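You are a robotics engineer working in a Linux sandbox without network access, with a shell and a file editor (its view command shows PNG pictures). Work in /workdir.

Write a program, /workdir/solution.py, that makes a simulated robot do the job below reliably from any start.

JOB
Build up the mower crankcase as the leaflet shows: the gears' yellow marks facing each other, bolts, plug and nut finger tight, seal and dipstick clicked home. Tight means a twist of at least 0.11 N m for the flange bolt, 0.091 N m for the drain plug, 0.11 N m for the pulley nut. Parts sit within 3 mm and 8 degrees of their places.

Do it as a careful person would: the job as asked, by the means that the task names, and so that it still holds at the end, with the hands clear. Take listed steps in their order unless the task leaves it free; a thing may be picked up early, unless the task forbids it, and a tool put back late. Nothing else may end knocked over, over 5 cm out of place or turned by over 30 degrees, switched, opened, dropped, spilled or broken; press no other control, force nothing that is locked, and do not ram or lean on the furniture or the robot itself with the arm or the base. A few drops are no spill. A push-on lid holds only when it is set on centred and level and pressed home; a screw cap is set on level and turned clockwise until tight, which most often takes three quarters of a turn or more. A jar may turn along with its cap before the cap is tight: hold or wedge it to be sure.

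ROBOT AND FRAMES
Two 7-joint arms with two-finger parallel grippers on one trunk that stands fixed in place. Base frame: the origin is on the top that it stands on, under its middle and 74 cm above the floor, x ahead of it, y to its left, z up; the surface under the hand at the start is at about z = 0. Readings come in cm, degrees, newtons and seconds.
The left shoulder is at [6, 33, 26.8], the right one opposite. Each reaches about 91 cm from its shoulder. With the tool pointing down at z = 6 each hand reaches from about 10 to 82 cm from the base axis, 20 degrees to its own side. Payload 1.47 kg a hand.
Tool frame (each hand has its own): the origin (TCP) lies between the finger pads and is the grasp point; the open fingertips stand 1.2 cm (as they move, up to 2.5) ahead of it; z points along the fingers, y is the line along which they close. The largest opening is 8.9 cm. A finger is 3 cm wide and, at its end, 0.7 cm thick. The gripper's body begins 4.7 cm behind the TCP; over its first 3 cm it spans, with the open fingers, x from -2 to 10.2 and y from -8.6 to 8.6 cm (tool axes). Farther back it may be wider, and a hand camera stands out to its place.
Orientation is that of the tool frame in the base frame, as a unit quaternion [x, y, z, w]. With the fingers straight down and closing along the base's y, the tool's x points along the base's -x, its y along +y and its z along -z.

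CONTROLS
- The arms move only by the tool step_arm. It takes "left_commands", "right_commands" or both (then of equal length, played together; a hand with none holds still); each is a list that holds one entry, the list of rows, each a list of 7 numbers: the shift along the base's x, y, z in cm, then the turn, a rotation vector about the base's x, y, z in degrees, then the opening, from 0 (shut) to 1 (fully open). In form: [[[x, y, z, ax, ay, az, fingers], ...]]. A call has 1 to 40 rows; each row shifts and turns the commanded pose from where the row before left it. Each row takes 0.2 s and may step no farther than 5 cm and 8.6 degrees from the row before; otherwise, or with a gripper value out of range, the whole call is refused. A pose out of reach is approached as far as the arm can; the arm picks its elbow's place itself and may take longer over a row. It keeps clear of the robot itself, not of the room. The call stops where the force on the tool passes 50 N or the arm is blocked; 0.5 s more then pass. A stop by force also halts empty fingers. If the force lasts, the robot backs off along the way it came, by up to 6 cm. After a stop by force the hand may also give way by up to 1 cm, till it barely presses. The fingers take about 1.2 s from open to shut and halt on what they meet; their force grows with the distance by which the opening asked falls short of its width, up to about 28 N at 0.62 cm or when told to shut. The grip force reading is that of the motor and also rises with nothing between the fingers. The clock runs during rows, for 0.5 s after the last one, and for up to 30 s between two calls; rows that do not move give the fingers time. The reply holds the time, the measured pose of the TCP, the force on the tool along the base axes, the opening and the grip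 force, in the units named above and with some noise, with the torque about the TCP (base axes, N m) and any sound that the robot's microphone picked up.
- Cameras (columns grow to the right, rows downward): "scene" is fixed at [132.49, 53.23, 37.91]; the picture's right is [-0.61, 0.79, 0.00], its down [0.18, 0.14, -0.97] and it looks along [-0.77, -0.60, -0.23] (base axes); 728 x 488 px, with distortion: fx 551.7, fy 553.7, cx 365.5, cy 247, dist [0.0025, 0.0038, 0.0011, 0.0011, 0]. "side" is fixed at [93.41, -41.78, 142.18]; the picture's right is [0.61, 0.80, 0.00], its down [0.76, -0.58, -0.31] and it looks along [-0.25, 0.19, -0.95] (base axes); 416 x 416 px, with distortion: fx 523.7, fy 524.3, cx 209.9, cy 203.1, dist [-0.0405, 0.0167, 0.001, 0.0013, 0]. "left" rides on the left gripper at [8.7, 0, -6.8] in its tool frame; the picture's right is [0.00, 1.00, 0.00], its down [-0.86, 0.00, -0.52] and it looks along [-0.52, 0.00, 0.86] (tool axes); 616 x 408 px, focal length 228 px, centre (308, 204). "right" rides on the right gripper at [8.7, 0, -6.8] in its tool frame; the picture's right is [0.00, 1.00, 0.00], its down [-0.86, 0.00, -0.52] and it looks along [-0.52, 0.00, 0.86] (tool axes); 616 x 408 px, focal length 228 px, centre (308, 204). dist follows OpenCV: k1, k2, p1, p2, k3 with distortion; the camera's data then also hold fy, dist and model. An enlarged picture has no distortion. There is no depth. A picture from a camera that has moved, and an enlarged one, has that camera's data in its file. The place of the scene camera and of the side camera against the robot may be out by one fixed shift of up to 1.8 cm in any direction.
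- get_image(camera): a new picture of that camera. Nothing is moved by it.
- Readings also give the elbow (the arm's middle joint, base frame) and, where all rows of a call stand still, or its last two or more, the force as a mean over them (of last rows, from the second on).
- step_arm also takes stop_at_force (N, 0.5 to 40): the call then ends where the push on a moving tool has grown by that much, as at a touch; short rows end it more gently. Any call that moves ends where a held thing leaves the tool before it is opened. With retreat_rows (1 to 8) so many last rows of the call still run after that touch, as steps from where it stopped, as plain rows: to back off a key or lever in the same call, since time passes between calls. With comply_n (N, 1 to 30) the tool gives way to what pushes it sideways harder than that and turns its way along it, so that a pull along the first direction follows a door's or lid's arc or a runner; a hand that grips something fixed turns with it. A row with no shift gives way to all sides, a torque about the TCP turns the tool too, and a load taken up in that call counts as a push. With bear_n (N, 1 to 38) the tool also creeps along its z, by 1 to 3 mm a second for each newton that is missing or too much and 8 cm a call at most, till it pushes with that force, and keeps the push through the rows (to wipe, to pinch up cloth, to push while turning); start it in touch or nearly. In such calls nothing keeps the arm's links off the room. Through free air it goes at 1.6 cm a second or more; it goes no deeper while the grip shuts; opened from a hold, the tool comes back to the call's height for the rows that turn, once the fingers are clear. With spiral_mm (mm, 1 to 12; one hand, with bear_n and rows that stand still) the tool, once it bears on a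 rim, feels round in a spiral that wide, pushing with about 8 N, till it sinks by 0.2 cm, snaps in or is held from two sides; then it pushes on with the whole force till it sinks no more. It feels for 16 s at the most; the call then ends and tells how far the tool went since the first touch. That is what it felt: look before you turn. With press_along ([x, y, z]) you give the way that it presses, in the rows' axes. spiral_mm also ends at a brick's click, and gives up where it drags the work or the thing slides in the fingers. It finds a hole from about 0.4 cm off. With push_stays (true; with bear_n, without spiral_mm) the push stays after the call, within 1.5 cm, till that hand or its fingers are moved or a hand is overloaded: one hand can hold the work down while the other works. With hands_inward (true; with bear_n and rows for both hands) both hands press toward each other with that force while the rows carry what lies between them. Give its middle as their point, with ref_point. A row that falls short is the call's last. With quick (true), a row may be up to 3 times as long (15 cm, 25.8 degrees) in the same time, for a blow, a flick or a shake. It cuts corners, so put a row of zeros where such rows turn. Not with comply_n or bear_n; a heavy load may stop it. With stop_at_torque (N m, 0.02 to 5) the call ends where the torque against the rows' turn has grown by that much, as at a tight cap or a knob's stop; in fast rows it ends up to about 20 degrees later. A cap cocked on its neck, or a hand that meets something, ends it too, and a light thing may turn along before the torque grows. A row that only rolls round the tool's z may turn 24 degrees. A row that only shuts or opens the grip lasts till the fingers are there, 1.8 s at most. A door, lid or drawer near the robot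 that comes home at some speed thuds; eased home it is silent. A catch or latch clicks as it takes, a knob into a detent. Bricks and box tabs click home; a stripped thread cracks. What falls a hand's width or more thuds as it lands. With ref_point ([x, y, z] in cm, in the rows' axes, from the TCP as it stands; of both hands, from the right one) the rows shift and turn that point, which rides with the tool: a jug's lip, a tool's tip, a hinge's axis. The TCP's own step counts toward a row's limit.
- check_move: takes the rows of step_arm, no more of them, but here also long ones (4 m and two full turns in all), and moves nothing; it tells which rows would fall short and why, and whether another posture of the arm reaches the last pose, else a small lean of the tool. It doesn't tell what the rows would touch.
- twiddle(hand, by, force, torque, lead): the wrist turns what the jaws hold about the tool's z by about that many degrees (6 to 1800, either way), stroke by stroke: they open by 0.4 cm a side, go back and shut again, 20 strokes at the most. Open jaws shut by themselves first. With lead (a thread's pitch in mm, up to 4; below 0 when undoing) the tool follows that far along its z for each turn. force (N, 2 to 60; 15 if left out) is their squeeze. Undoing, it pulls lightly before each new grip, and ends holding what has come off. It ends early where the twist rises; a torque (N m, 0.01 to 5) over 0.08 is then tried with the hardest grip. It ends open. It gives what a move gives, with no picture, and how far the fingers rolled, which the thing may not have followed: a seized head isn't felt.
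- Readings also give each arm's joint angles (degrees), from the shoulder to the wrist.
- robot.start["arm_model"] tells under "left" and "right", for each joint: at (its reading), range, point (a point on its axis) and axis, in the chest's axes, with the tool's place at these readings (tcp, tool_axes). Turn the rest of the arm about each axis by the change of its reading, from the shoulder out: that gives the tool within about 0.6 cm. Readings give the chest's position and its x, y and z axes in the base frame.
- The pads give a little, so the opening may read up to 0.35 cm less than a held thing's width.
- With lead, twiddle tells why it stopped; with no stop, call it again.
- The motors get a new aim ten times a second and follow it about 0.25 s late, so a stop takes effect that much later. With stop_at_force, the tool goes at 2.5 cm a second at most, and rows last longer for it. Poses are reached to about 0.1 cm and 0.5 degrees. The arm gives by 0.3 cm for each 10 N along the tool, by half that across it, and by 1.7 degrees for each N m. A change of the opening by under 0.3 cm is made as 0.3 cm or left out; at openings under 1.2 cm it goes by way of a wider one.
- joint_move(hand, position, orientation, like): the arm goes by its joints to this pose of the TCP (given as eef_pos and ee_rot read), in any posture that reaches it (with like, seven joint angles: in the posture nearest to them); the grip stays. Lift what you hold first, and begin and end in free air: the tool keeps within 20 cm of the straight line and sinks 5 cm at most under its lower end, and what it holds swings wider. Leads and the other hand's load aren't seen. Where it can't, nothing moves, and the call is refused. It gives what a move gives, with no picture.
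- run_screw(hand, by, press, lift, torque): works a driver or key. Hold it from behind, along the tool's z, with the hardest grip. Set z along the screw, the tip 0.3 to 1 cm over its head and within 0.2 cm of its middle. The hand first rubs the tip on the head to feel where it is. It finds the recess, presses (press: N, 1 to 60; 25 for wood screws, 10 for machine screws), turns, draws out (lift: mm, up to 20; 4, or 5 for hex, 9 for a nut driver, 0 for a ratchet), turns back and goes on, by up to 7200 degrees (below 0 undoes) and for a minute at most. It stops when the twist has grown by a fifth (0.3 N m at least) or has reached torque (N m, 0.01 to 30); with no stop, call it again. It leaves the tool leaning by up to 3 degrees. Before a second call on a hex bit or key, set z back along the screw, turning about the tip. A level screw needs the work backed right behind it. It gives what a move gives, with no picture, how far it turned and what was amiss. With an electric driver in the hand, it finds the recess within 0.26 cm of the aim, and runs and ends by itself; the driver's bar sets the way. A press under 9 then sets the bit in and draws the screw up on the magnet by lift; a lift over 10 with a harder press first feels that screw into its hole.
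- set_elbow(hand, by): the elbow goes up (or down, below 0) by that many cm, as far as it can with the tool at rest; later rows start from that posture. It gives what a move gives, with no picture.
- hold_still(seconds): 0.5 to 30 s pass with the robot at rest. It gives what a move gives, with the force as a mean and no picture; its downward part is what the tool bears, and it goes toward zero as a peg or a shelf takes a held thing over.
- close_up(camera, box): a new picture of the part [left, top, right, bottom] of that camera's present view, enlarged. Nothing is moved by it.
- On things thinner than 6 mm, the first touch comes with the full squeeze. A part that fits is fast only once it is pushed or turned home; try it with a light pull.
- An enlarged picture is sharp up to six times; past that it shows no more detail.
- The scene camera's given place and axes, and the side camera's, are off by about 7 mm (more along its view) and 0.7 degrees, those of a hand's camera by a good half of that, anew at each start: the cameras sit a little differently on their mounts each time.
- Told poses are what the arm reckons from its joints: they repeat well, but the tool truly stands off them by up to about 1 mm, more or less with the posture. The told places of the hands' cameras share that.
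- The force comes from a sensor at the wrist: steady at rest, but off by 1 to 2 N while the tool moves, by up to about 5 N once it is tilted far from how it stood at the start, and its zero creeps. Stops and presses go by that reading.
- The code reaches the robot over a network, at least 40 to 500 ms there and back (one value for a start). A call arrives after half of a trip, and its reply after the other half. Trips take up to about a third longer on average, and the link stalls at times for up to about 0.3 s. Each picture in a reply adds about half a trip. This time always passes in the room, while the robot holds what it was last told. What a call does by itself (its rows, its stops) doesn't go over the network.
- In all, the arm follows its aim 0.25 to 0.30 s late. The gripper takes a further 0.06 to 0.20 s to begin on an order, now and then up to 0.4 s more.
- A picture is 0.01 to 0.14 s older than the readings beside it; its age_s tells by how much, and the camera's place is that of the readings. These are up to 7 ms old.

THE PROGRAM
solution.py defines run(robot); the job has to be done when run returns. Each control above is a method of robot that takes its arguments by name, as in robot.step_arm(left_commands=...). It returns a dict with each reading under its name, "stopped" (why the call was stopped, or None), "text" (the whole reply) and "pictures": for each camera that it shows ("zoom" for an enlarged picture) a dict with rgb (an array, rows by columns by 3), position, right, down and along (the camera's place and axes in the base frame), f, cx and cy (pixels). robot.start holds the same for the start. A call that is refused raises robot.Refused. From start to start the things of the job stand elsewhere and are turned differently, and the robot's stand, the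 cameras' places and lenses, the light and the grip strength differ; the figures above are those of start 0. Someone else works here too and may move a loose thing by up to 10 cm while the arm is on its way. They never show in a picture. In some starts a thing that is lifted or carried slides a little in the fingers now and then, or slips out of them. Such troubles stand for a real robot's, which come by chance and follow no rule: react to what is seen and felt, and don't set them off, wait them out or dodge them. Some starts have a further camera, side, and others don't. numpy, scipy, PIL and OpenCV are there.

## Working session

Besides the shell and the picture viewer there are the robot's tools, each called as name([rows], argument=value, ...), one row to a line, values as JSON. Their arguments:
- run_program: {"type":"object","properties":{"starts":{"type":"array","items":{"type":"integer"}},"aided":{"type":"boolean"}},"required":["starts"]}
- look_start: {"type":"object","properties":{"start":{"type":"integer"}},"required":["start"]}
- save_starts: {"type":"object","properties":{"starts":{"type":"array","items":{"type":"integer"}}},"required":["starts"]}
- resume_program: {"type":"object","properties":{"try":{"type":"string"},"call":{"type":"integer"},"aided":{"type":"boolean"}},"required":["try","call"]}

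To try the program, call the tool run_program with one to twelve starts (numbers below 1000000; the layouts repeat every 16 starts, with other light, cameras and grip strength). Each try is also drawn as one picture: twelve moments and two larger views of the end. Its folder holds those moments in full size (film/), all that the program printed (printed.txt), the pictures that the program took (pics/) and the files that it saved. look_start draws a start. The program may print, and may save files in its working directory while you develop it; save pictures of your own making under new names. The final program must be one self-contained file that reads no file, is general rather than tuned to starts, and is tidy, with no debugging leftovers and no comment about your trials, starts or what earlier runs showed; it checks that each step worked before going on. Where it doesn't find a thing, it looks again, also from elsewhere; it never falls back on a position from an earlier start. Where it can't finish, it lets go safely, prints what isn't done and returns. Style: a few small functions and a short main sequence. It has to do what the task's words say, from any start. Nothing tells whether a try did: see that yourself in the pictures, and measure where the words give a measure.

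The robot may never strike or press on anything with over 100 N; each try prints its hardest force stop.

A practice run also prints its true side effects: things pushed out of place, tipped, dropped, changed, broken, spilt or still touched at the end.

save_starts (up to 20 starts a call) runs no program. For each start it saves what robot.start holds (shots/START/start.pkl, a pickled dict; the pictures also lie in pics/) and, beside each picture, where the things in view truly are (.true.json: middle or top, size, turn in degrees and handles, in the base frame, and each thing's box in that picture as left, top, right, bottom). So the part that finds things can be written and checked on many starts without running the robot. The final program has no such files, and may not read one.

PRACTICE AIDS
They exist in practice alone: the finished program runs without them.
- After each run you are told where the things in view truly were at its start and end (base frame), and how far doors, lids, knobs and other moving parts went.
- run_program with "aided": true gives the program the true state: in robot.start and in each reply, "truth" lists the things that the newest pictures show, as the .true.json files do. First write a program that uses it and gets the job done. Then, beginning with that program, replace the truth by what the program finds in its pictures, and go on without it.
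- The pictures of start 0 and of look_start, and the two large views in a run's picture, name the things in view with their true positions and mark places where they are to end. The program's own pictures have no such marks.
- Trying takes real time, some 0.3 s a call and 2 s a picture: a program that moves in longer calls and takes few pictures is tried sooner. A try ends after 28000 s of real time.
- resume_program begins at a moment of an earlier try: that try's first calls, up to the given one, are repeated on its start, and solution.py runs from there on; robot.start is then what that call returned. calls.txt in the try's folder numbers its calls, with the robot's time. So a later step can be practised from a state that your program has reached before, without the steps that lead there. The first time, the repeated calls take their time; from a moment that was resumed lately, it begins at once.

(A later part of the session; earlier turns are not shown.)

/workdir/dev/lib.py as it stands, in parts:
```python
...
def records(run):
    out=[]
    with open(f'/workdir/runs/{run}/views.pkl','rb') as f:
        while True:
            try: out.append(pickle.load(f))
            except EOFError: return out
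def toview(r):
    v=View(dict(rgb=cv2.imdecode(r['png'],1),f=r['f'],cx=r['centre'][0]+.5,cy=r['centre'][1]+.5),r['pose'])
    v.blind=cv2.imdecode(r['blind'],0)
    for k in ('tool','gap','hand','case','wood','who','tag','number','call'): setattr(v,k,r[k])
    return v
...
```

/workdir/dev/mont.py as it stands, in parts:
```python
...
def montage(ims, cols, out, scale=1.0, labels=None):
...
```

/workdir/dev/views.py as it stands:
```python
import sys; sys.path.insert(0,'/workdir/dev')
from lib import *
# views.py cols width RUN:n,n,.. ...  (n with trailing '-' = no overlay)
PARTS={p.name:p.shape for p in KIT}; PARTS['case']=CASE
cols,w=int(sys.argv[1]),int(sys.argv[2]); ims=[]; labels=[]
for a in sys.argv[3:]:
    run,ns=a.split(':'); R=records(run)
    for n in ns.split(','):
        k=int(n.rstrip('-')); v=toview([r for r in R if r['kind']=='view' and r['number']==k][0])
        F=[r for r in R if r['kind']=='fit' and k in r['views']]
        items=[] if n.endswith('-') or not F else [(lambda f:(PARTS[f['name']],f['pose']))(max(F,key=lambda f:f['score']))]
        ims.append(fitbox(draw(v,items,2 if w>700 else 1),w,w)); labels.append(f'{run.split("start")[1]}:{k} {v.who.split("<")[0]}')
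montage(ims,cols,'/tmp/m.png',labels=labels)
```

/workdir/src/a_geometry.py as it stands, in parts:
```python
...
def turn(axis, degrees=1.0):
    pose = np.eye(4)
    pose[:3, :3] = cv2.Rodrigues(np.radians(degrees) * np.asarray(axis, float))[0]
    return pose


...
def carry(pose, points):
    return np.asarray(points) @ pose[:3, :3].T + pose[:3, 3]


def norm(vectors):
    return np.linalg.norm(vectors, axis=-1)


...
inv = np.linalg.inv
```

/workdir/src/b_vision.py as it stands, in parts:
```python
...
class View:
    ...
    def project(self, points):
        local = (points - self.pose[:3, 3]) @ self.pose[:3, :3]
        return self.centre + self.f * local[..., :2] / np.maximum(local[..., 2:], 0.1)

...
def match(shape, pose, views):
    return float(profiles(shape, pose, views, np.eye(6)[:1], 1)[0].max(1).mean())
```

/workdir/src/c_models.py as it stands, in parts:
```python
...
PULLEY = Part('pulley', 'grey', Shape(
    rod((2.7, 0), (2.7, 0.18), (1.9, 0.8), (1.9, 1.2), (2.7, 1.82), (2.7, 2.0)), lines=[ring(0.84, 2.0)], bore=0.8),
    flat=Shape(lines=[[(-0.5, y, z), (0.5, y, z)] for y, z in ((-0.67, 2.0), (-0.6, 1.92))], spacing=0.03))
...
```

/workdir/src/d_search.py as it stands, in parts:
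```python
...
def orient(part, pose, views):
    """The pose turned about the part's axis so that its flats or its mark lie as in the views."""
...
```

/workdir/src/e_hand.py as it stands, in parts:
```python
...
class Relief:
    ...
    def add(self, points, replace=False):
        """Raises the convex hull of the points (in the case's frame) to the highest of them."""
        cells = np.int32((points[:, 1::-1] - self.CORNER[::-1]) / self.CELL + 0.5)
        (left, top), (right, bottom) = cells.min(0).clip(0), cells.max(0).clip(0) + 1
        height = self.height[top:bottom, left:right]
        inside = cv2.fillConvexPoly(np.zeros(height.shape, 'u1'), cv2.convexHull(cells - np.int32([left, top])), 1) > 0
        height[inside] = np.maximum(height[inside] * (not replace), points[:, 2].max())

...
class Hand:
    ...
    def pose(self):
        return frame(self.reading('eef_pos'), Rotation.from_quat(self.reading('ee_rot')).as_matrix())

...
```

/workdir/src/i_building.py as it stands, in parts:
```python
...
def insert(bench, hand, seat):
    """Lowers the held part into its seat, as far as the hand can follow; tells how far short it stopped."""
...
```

```bash
cd /workdir && for s in 11 2 3; do echo == $s; grep -n "STEP\|FAIL\|  fit\|SEATED\|SHORT\|SEARCHED" runs/010_start$s/out.txt | cut -d: -f2- | awk '/STEP/{print; next} /fit/{printf "%s:%s:%s ", $3=="gear"||$3=="washer"||$3=="plug"||$3=="spool"?$4:$3, $4, $5; next} {print substr($0,1,110)}' | cut -c1-420; done | head -60
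```

```text
== 11
STEP 9 cover
v18:approach:s=0.14 FAIL the cover is not where it was seen
STEP 14 seal
v21:approach:s=0.72 FAIL the fingers closed to 2.31 cm on the seal
STEP 15 dipstick
v28:approach:s=0.76 FAIL the fingers closed to 0.00 cm on the dipstick
STEP 16 drain plug
v31:v31:approach v32:v32:measure v32:v32:measure v32:v32:measure v33:v33:measure v33:v33:measure v33:v33:measure v34:sight:s=0.79  SHORT 0.06 part at [ 51.74   5.07  11.11   0.09 101.75  29.78]
v35:v35:look_at_seat v35:v35:look_at_seat v35:v35:look_at_seat  SEATED drain plug [   2.2     5.15   12.38    0.98 -141.81   36.03] [ 2.2   5.15 11.13] 0.13
STEP 17 pulley
v38:approach:s=0.78 FAIL the fingers met something on the way to the pulley
STEP 18 pulley washer
v41:v41:approach v42:v42:measure v42:v42:measure v43:v43:measure v43:v43:measure v44:sight:s=0.80  SHORT 0.07 part at [  49.47   -1.98   15.51    0.16 -146.76  -29.84]
v45:v45:look_at_seat v45:v45:look_at_seat v45:v45:look_at_seat  SEATED pulley washer [ -0.01  -1.89  15.42   2.22 -46.06 -30.08] [ 0.   -1.85 15.5 ] 0.69
STEP 19 nut
v52:approach:s=0.74 v53:measure:s=0.85 v53:measure:s=0.84 v53:measure:s=0.84 v54:measure:s=0.77 v54:measure:s=0.77 v54:measure:s=0.77 v55:sight:s=0.76  SHORT 0.99 part at [ 49.52  -1.96  16.78   0.12 165.36 150.  ]
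v56:look_at_seat:s=0.81 v56:look_at_seat:s=0.35 v56:look_at_seat:s=0.29  SEATED nut [  0.02  -1.91  15.77   1.5  174.6  173.02] [ 0.   -1.85 15.8 ] 0.81
== 2
STEP 9 cover
v18:approach:s=0.16 FAIL the cover is not where it was seen
STEP 14 seal
v21:approach:s=0.74 FAIL the fingers closed to 2.36 cm on the seal
STEP 15 dipstick
v34:approach:s=0.75 v35:measure:s=0.63 v35:measure:s=0.60 FAIL joint_move was refused: it found no way there; nothing moved
STEP 16 drain plug
v38:v38:approach v39:v39:measure v39:v39:measure v39:v39:measure v40:v40:measure v40:v40:measure v40:v40:measure v41:sight:s=0.79  SHORT 0.04 part at [ 51.7   10.07  11.13   0.4  -18.65  29.92]
v42:v42:look_at_seat v42:v42:look_at_seat v42:v42:look_at_seat  SEATED drain plug [ 2.21  5.18 10.9   1.5  62.07 29.7 ] [ 2.2   5.15 11.13] 0.17
STEP 17 pulley
v45:approach:s=0.75 v46:measure:s=0.82 v46:measure:s=0.82 v47:measure:s=0.73 v47:measure:s=0.72 v48:sight:s=0.79  SHORT 1.79 part at [49.54  3.17 15.32  0.05 41.53 -0.16]
v49:measure:s=0.71 v49:measure:s=0.71  SEARCHED 1.81
v50:look_at_seat:s=0.38 v50:look_at_seat:s=0.38 v50:look_at_seat:s=0.75  SEATED pulley [ -0.05  -1.73  15.27   3.59 120.42  -0.01] [ 0.   -1.85 13.5 ] 0.75
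STEP 18 pulley washer
v53:v53:approach FAIL the fingers have no room at the pulley washer
STEP 19 nut
FAIL no hand gets near the bolt
== 3
STEP 0 crank gear
v18:v18:approach v19:v19:measure v19:v19:measure v20:v20:measure v20:v20:measure v21:sight:s=0.83  SHORT 0.05 part at [  49.47    3.1     9.1     0.03 -127.35    0.35]
v22:v22:look_at_seat v22:v22:look_at_seat v22:v22:look_at_seat  SEATED crank gear [ 0.01 -1.9   8.07  4.83 -8.98 -2.72] [ 0.   -1.85  7.63] 0.66
STEP 1 camshaft
v25:approach:s=0.79 v26:measure:s=0.72 v26:measure:s=0.72 v27:measure:s=0.70 v27:measure:s=0.69 v28:sight:s=0.85  SHORT 0.09 part at [49.46  8.57  5.    0.13 68.86  0.21]
v29:look_at_seat:s=0.72 v29:look_at_seat:s=0.72 v29:look_at_seat:s=0.72  SEATED camshaft [ 0.02  3.56  4.98  0.18 62.18 -0.18] [0.   3.55 4.95] 0.72
STEP 2 governor gear
v32:v32:approach v33:v33:measure v33:v33:measure v34:v34:measure v34:v34:measure v35:sight:s=0.72  SHORT 2.28 part at [  49.54   -0.38    9.9     0.06  138.51 -112.2 ]
v36:v36:measure v36:v36:measure  SEARCHED -0.08
v37:v37:look_at_seat v37:v37:look_at_seat v37:v37:look_at_seat  SEATED governor gear [   0.04   -5.42    7.53    0.15   -2.3  -112.91] [ 0.   -5.45  7.6 ] 0.71
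STEP 3 governor spool
v40:v40:approach v41:v41:measure v41:v41:measure v42:v42:measure v42:v42:measure v43:sight:s=0.76  SHORT 0.03 part at [  49.47   -0.37    9.01    0.21 -127.69  -59.94]
v44:v44:look_at_seat v44:v44:look_at_seat v44:v44:look_at_seat  SEATED governor spool [   0.04   -5.44    9.01    0.12 -109.2   -59.98] [ 0.   -5.45  9.  ] 0.78
STEP 4 thrust washer
v47:v47:approach v48:v48:measure v48:v48:measure v49:v49:measure v49:v49:measure v50:sight:s=0.86  SHORT 2.77 part at [ 49.5    3.13  13.28   0.13 -98.62  60.53]
v51:v51:measure v51:v51:measure  SEARCHED -0.27
v52:v52:look_at_seat v52:v52:look_at_seat v52:v52:look_at_seat  SEATED thrust washer [  0.03  -1.94   9.79   3.27 -58.66  59.95] [ 0.   -1.85  9.43] 0.65
STEP 5 bearing
v65:approach:s=0.75 v66:measure:s=0.78 v66:measure:s=0.78 v67:measure:s=0.77 v67:measure:s=0.77 v68:sight:s=0.87  SHORT 3.64 part at [49.55  3.19 13.3   0.04 60.91 60.24]
v69:measure:s=0.66 v69:measure:s=0.66  SEARCHED 3.26
v70:look_at_seat:s=0.23 v70:look_at_seat:s=0.23 v70:look_at_seat:s=0.29  SEATED bearing [ -0.    -1.81  11.23   4.49 164.25  59.93] [ 0.   -1.85  9.63] 0.29
```

```bash
cd /workdir && python3 dev/log.py 010_start11 19 -w420 | grep -i "twiddle" | grep -v TEXT; python3 dev/log.py 010_start1 6 7 -f -w150 | grep -v inspect | head -20; python3 dev/views.py 4 380 010_start3:22-,52- 010_start2:50-,35- 010_start11:56-,28-
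```

```text
 #210 t=411 l twiddle {'by': 1080, 'force': 15, 'torque': 0.16, 'lead': 1.25} one p=[49.52 -1.86 19.] f=[0.1 0.2 0.4] g=2.64 fingers rolled: 1070.0 strokes: 7
 #211 t=472 l twiddle {'by': 1080, 'force': 15, 'torque': 0.16, 'lead': 1.25} one p=[49.47 -1.87 18.67] f=[-0.1 0.1 -0.2] g=2.64 fingers rolled: 930.0 strokes: 6
 #212 t=515 l twiddle {'by': 1080, 'force': 15, 'torque': 0.16, 'lead': 1.25} one p=[49.48 -1.86 18.48] f=[0.6 -0.1 0.2] g=2.64 fingers rolled: 363.0 strokes: 5 stopped: the twist at the wrist rose to the torque asked for
STEP 6 dowel
 pick dowel left tool [62.32 6.03 5.02 179.95 -163.53 -14.99] in part [0. 0. 3.99 180. 165. -15.] width 1.00 opening 2.40 cost 0.00 j [26. 42. 0. 88. 
 fit dowel v18 approach s=0.62 d=[-0.04 0. 0. 0.03 -0.21 0.] -> [62.27 6.04 1.04 0.16 -173.96 0.01]
 fit dowel v19 measure s=0.81 d=[0.03 -0.02 0.01 1.16 0.21 -0.1] -> [62.29 6.05 5.06 1.27 -121.43 0.12]
 fit dowel v20 measure s=0.72 d=[0.04 0.01 -0.05 -0.14 -0.23 -0.02] -> [43.5 6.01 10.45 0.28 40.97 -0.11]
 fit case v21 sight s=0.81 d=[-0.02 -0.03 -0.01 0. 0. -0.07] -> [49.5 10.02 -0.01 0. 0. -0.04]
 #75 t=147 l [9]  feel<insert p=[43.54 6.03 13.14] f=[0.8 -0.4 -1.1] g=1.01 row 6 (left): TOUCH
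 SHORT 0.95 part at [43.52 5.98 9.24 0.28 40.86 0.11]
 fit dowel v22 measure s=0.73 d=[-0.16 -0.03 0.09 0.44 -1.92 0.02] -> [43.37 6.04 9.15 2.09 -20.72 0.07]
 #77 t=165 l [3] {'bear_n': 8, 'spiral_mm': 3, } search<one p=[43.51 6.13 12.59] f=[2.3 1.1 6.7] g=1.01 the left tool went since the first touch: [-0.
 SEARCHED 0.4
 #78 t=166 l [3]  feel<one p=[43.51 6.12 12.59] f=[0.1 0.1 0.] g=1.01 row 3 (left): TOUCH
 again 0.3951605157093719
 fit dowel v23 look_at_seat s=0.63 d=[-0.01 -0.02 0.42 -1.79 0.7 -0.01] -> [43.46 6.02 8.72 1.93 68.63 0.01]
 SEATED dowel [-6.06 -4.02 8.74 1.94 61.56 -0.04] [-6.05 -4. 8.3] 0.63
STEP 7 dowel
 pick dowel left tool [68.72 3.94 2.87 160.47 3.97 3.97] in part [-2.61 0.01 2.15 72. -0.2 179.8] width 1.00 opening 2.40 cost 1.11 j [26. 47. 0. 87. 
 fit dowel v28 approach s=0.48 d=[-0.08 0.23 0.02 -0.03 0.37 1.04] -> [66.56 4.02 0.23 88.84 5.01 14.48]
 fit dowel v29 measure s=0.73 d=[0.04 0.05 -0.16 -0.41 -1.99 -0.28] -> [68.95 4.22 4.52 89.17 -174.86 -154.97]
 fit dowel v30 measure s=0.75 d=[0.05 0.01 -0.05 -0.07 0.25 0.09] -> [49.49 -18.77 7.4 35.19 -90.33 -89.45]
```

View /tmp/m.png

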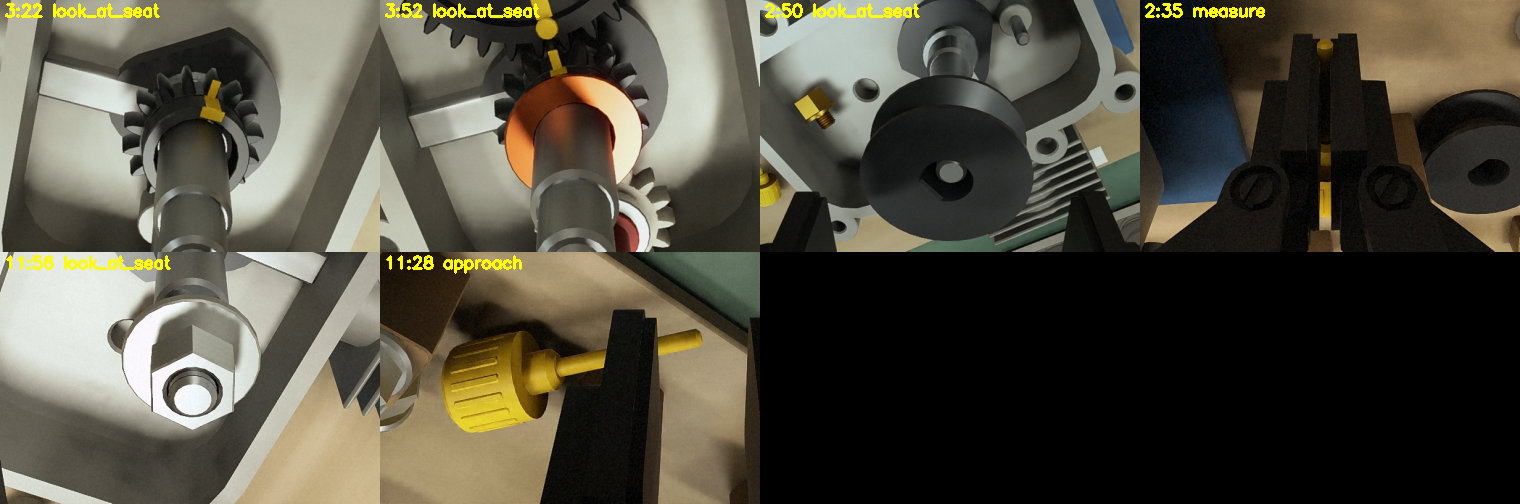

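```bash
cd /workdir && cat > /tmp/t.py <<'E'
import sys; sys.path.insert(0,'/workdir/dev')
from lib import *
ims=[];labels=[]
for run,ns in (('010_start2',[1,2,5,6]),('010_start3',[21,22,28,29,36,43,44,52])):
    R=records(run)
    for n in ns:
        r=[r for r in R if r['kind']=='view' and r['number']==n][0]; v=toview(r)
        case=[q['case'] for q in R if q['kind']=='view' and q['case'] is not None][-1]
        P=carry(case,np.array([[0,-1.85,15.0]])); u=v.project(P)[0]; s=v.f/norm(P[0]-v.pose[:3,3])*2.2
        if not (0<u[0]<v.rgb.shape[1] and 0<u[1]<v.rgb.shape[0]): continue
        k=150/s; M=np.array([[k,0,150-k*u[0]],[0,k,150-k*u[1]]]); im=cv2.warpAffine(v.rgb,M,(300,300),flags=cv2.INTER_CUBIC)
        for line,c in (([[-.5,-1.85-.62,15.3],[.5,-1.85-.62,15.3]],(255,0,0)),):
            p=np.int32(v.project(carry(case,np.array(line)))@M[:,:2].T+M[:,2]); cv2.line(im,tuple(p[0]),tuple(p[1]),c,1)
        ims.append(im[...,::-1].copy()); labels.append(f'{run[-2:]}:{n} eye {carry(inv(case),v.pose[:3,3]).round()}')
montage(ims,4,'/tmp/m.png',labels=labels)
E
python3 /tmp/t.py
```

```text
(no output)
```

View /tmp/m.png

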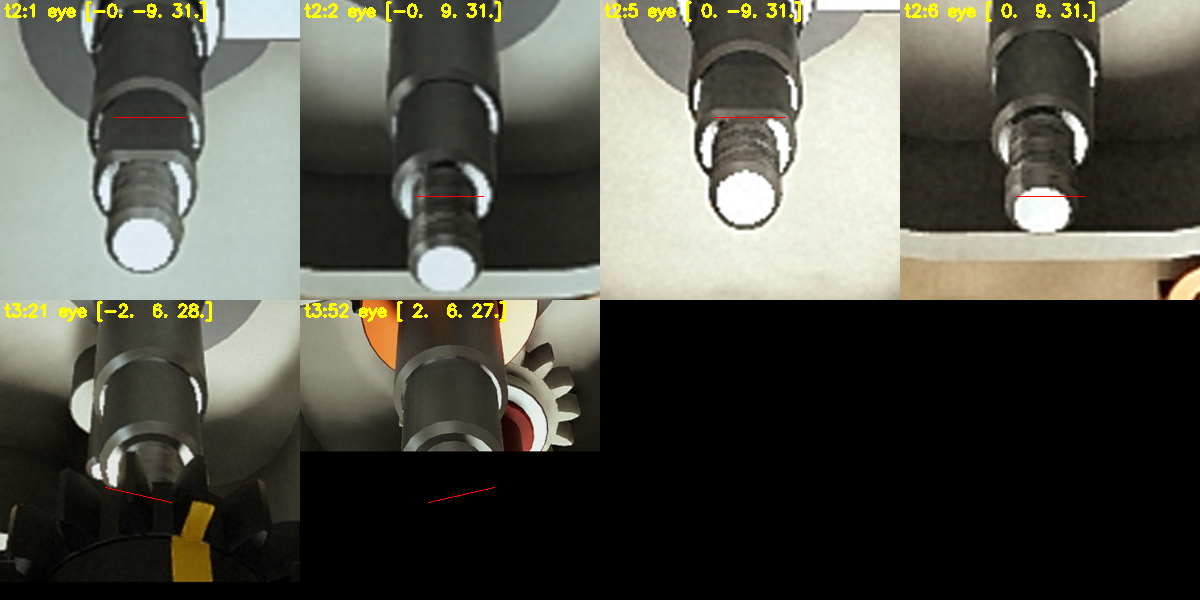

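```bash
cd /workdir && cat > /tmp/t.py <<'E'
import sys; sys.path.insert(0,'/workdir/dev')
from lib import *
ims=[];labels=[]
for run in ('010_start2','010_start11'):
    R=records(run); V={r['number']:r for r in R if r['kind']=='view'}; done=set()
    for f in sorted([r for r in R if r['kind']=='fit' and r['name']=='pulley'],key=lambda f:(f['views'][0],-f['score'])):
      for n in f['views']:
        if n in done: continue
        done.add(n); v=toview(V[n]); pose=f['pose']
        o=orient(PULLEY,pose,[v]); sc=[match(PULLEY.flat,pose@turn(Z,a),[v]) for a in range(0,360,2)]
        P=carry(pose,np.array([[0,0,2.0]])); u=v.project(P)[0]; s=v.f/norm(P[0]-v.pose[:3,3])*1.4
        k=120/s; M=np.array([[k,0,120-k*u[0]],[0,k,120-k*u[1]]]); im=cv2.warpAffine(v.rgb,M,(240,240),flags=cv2.INTER_CUBIC)
        im=np.uint8(255*(im/255.)**.5)
        for T,c in ((pose,(255,0,0)),(o,(0,255,0))):
            p=np.int32(v.project(carry(T,np.array([[-.5,-.67,2],[.5,-.67,2]])))@M[:,:2].T+M[:,2]); cv2.line(im,tuple(p[0]),tuple(p[1]),c,1)
        ims.append(im[...,::-1].copy()); labels.append(f'{n} {f["who"][:7]} {2*np.argmax(sc)} {max(sc):.2f}')
montage(ims,6,'/tmp/m.png',labels=labels)
E
python3 /tmp/t.py
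```

```text
(no output)
```

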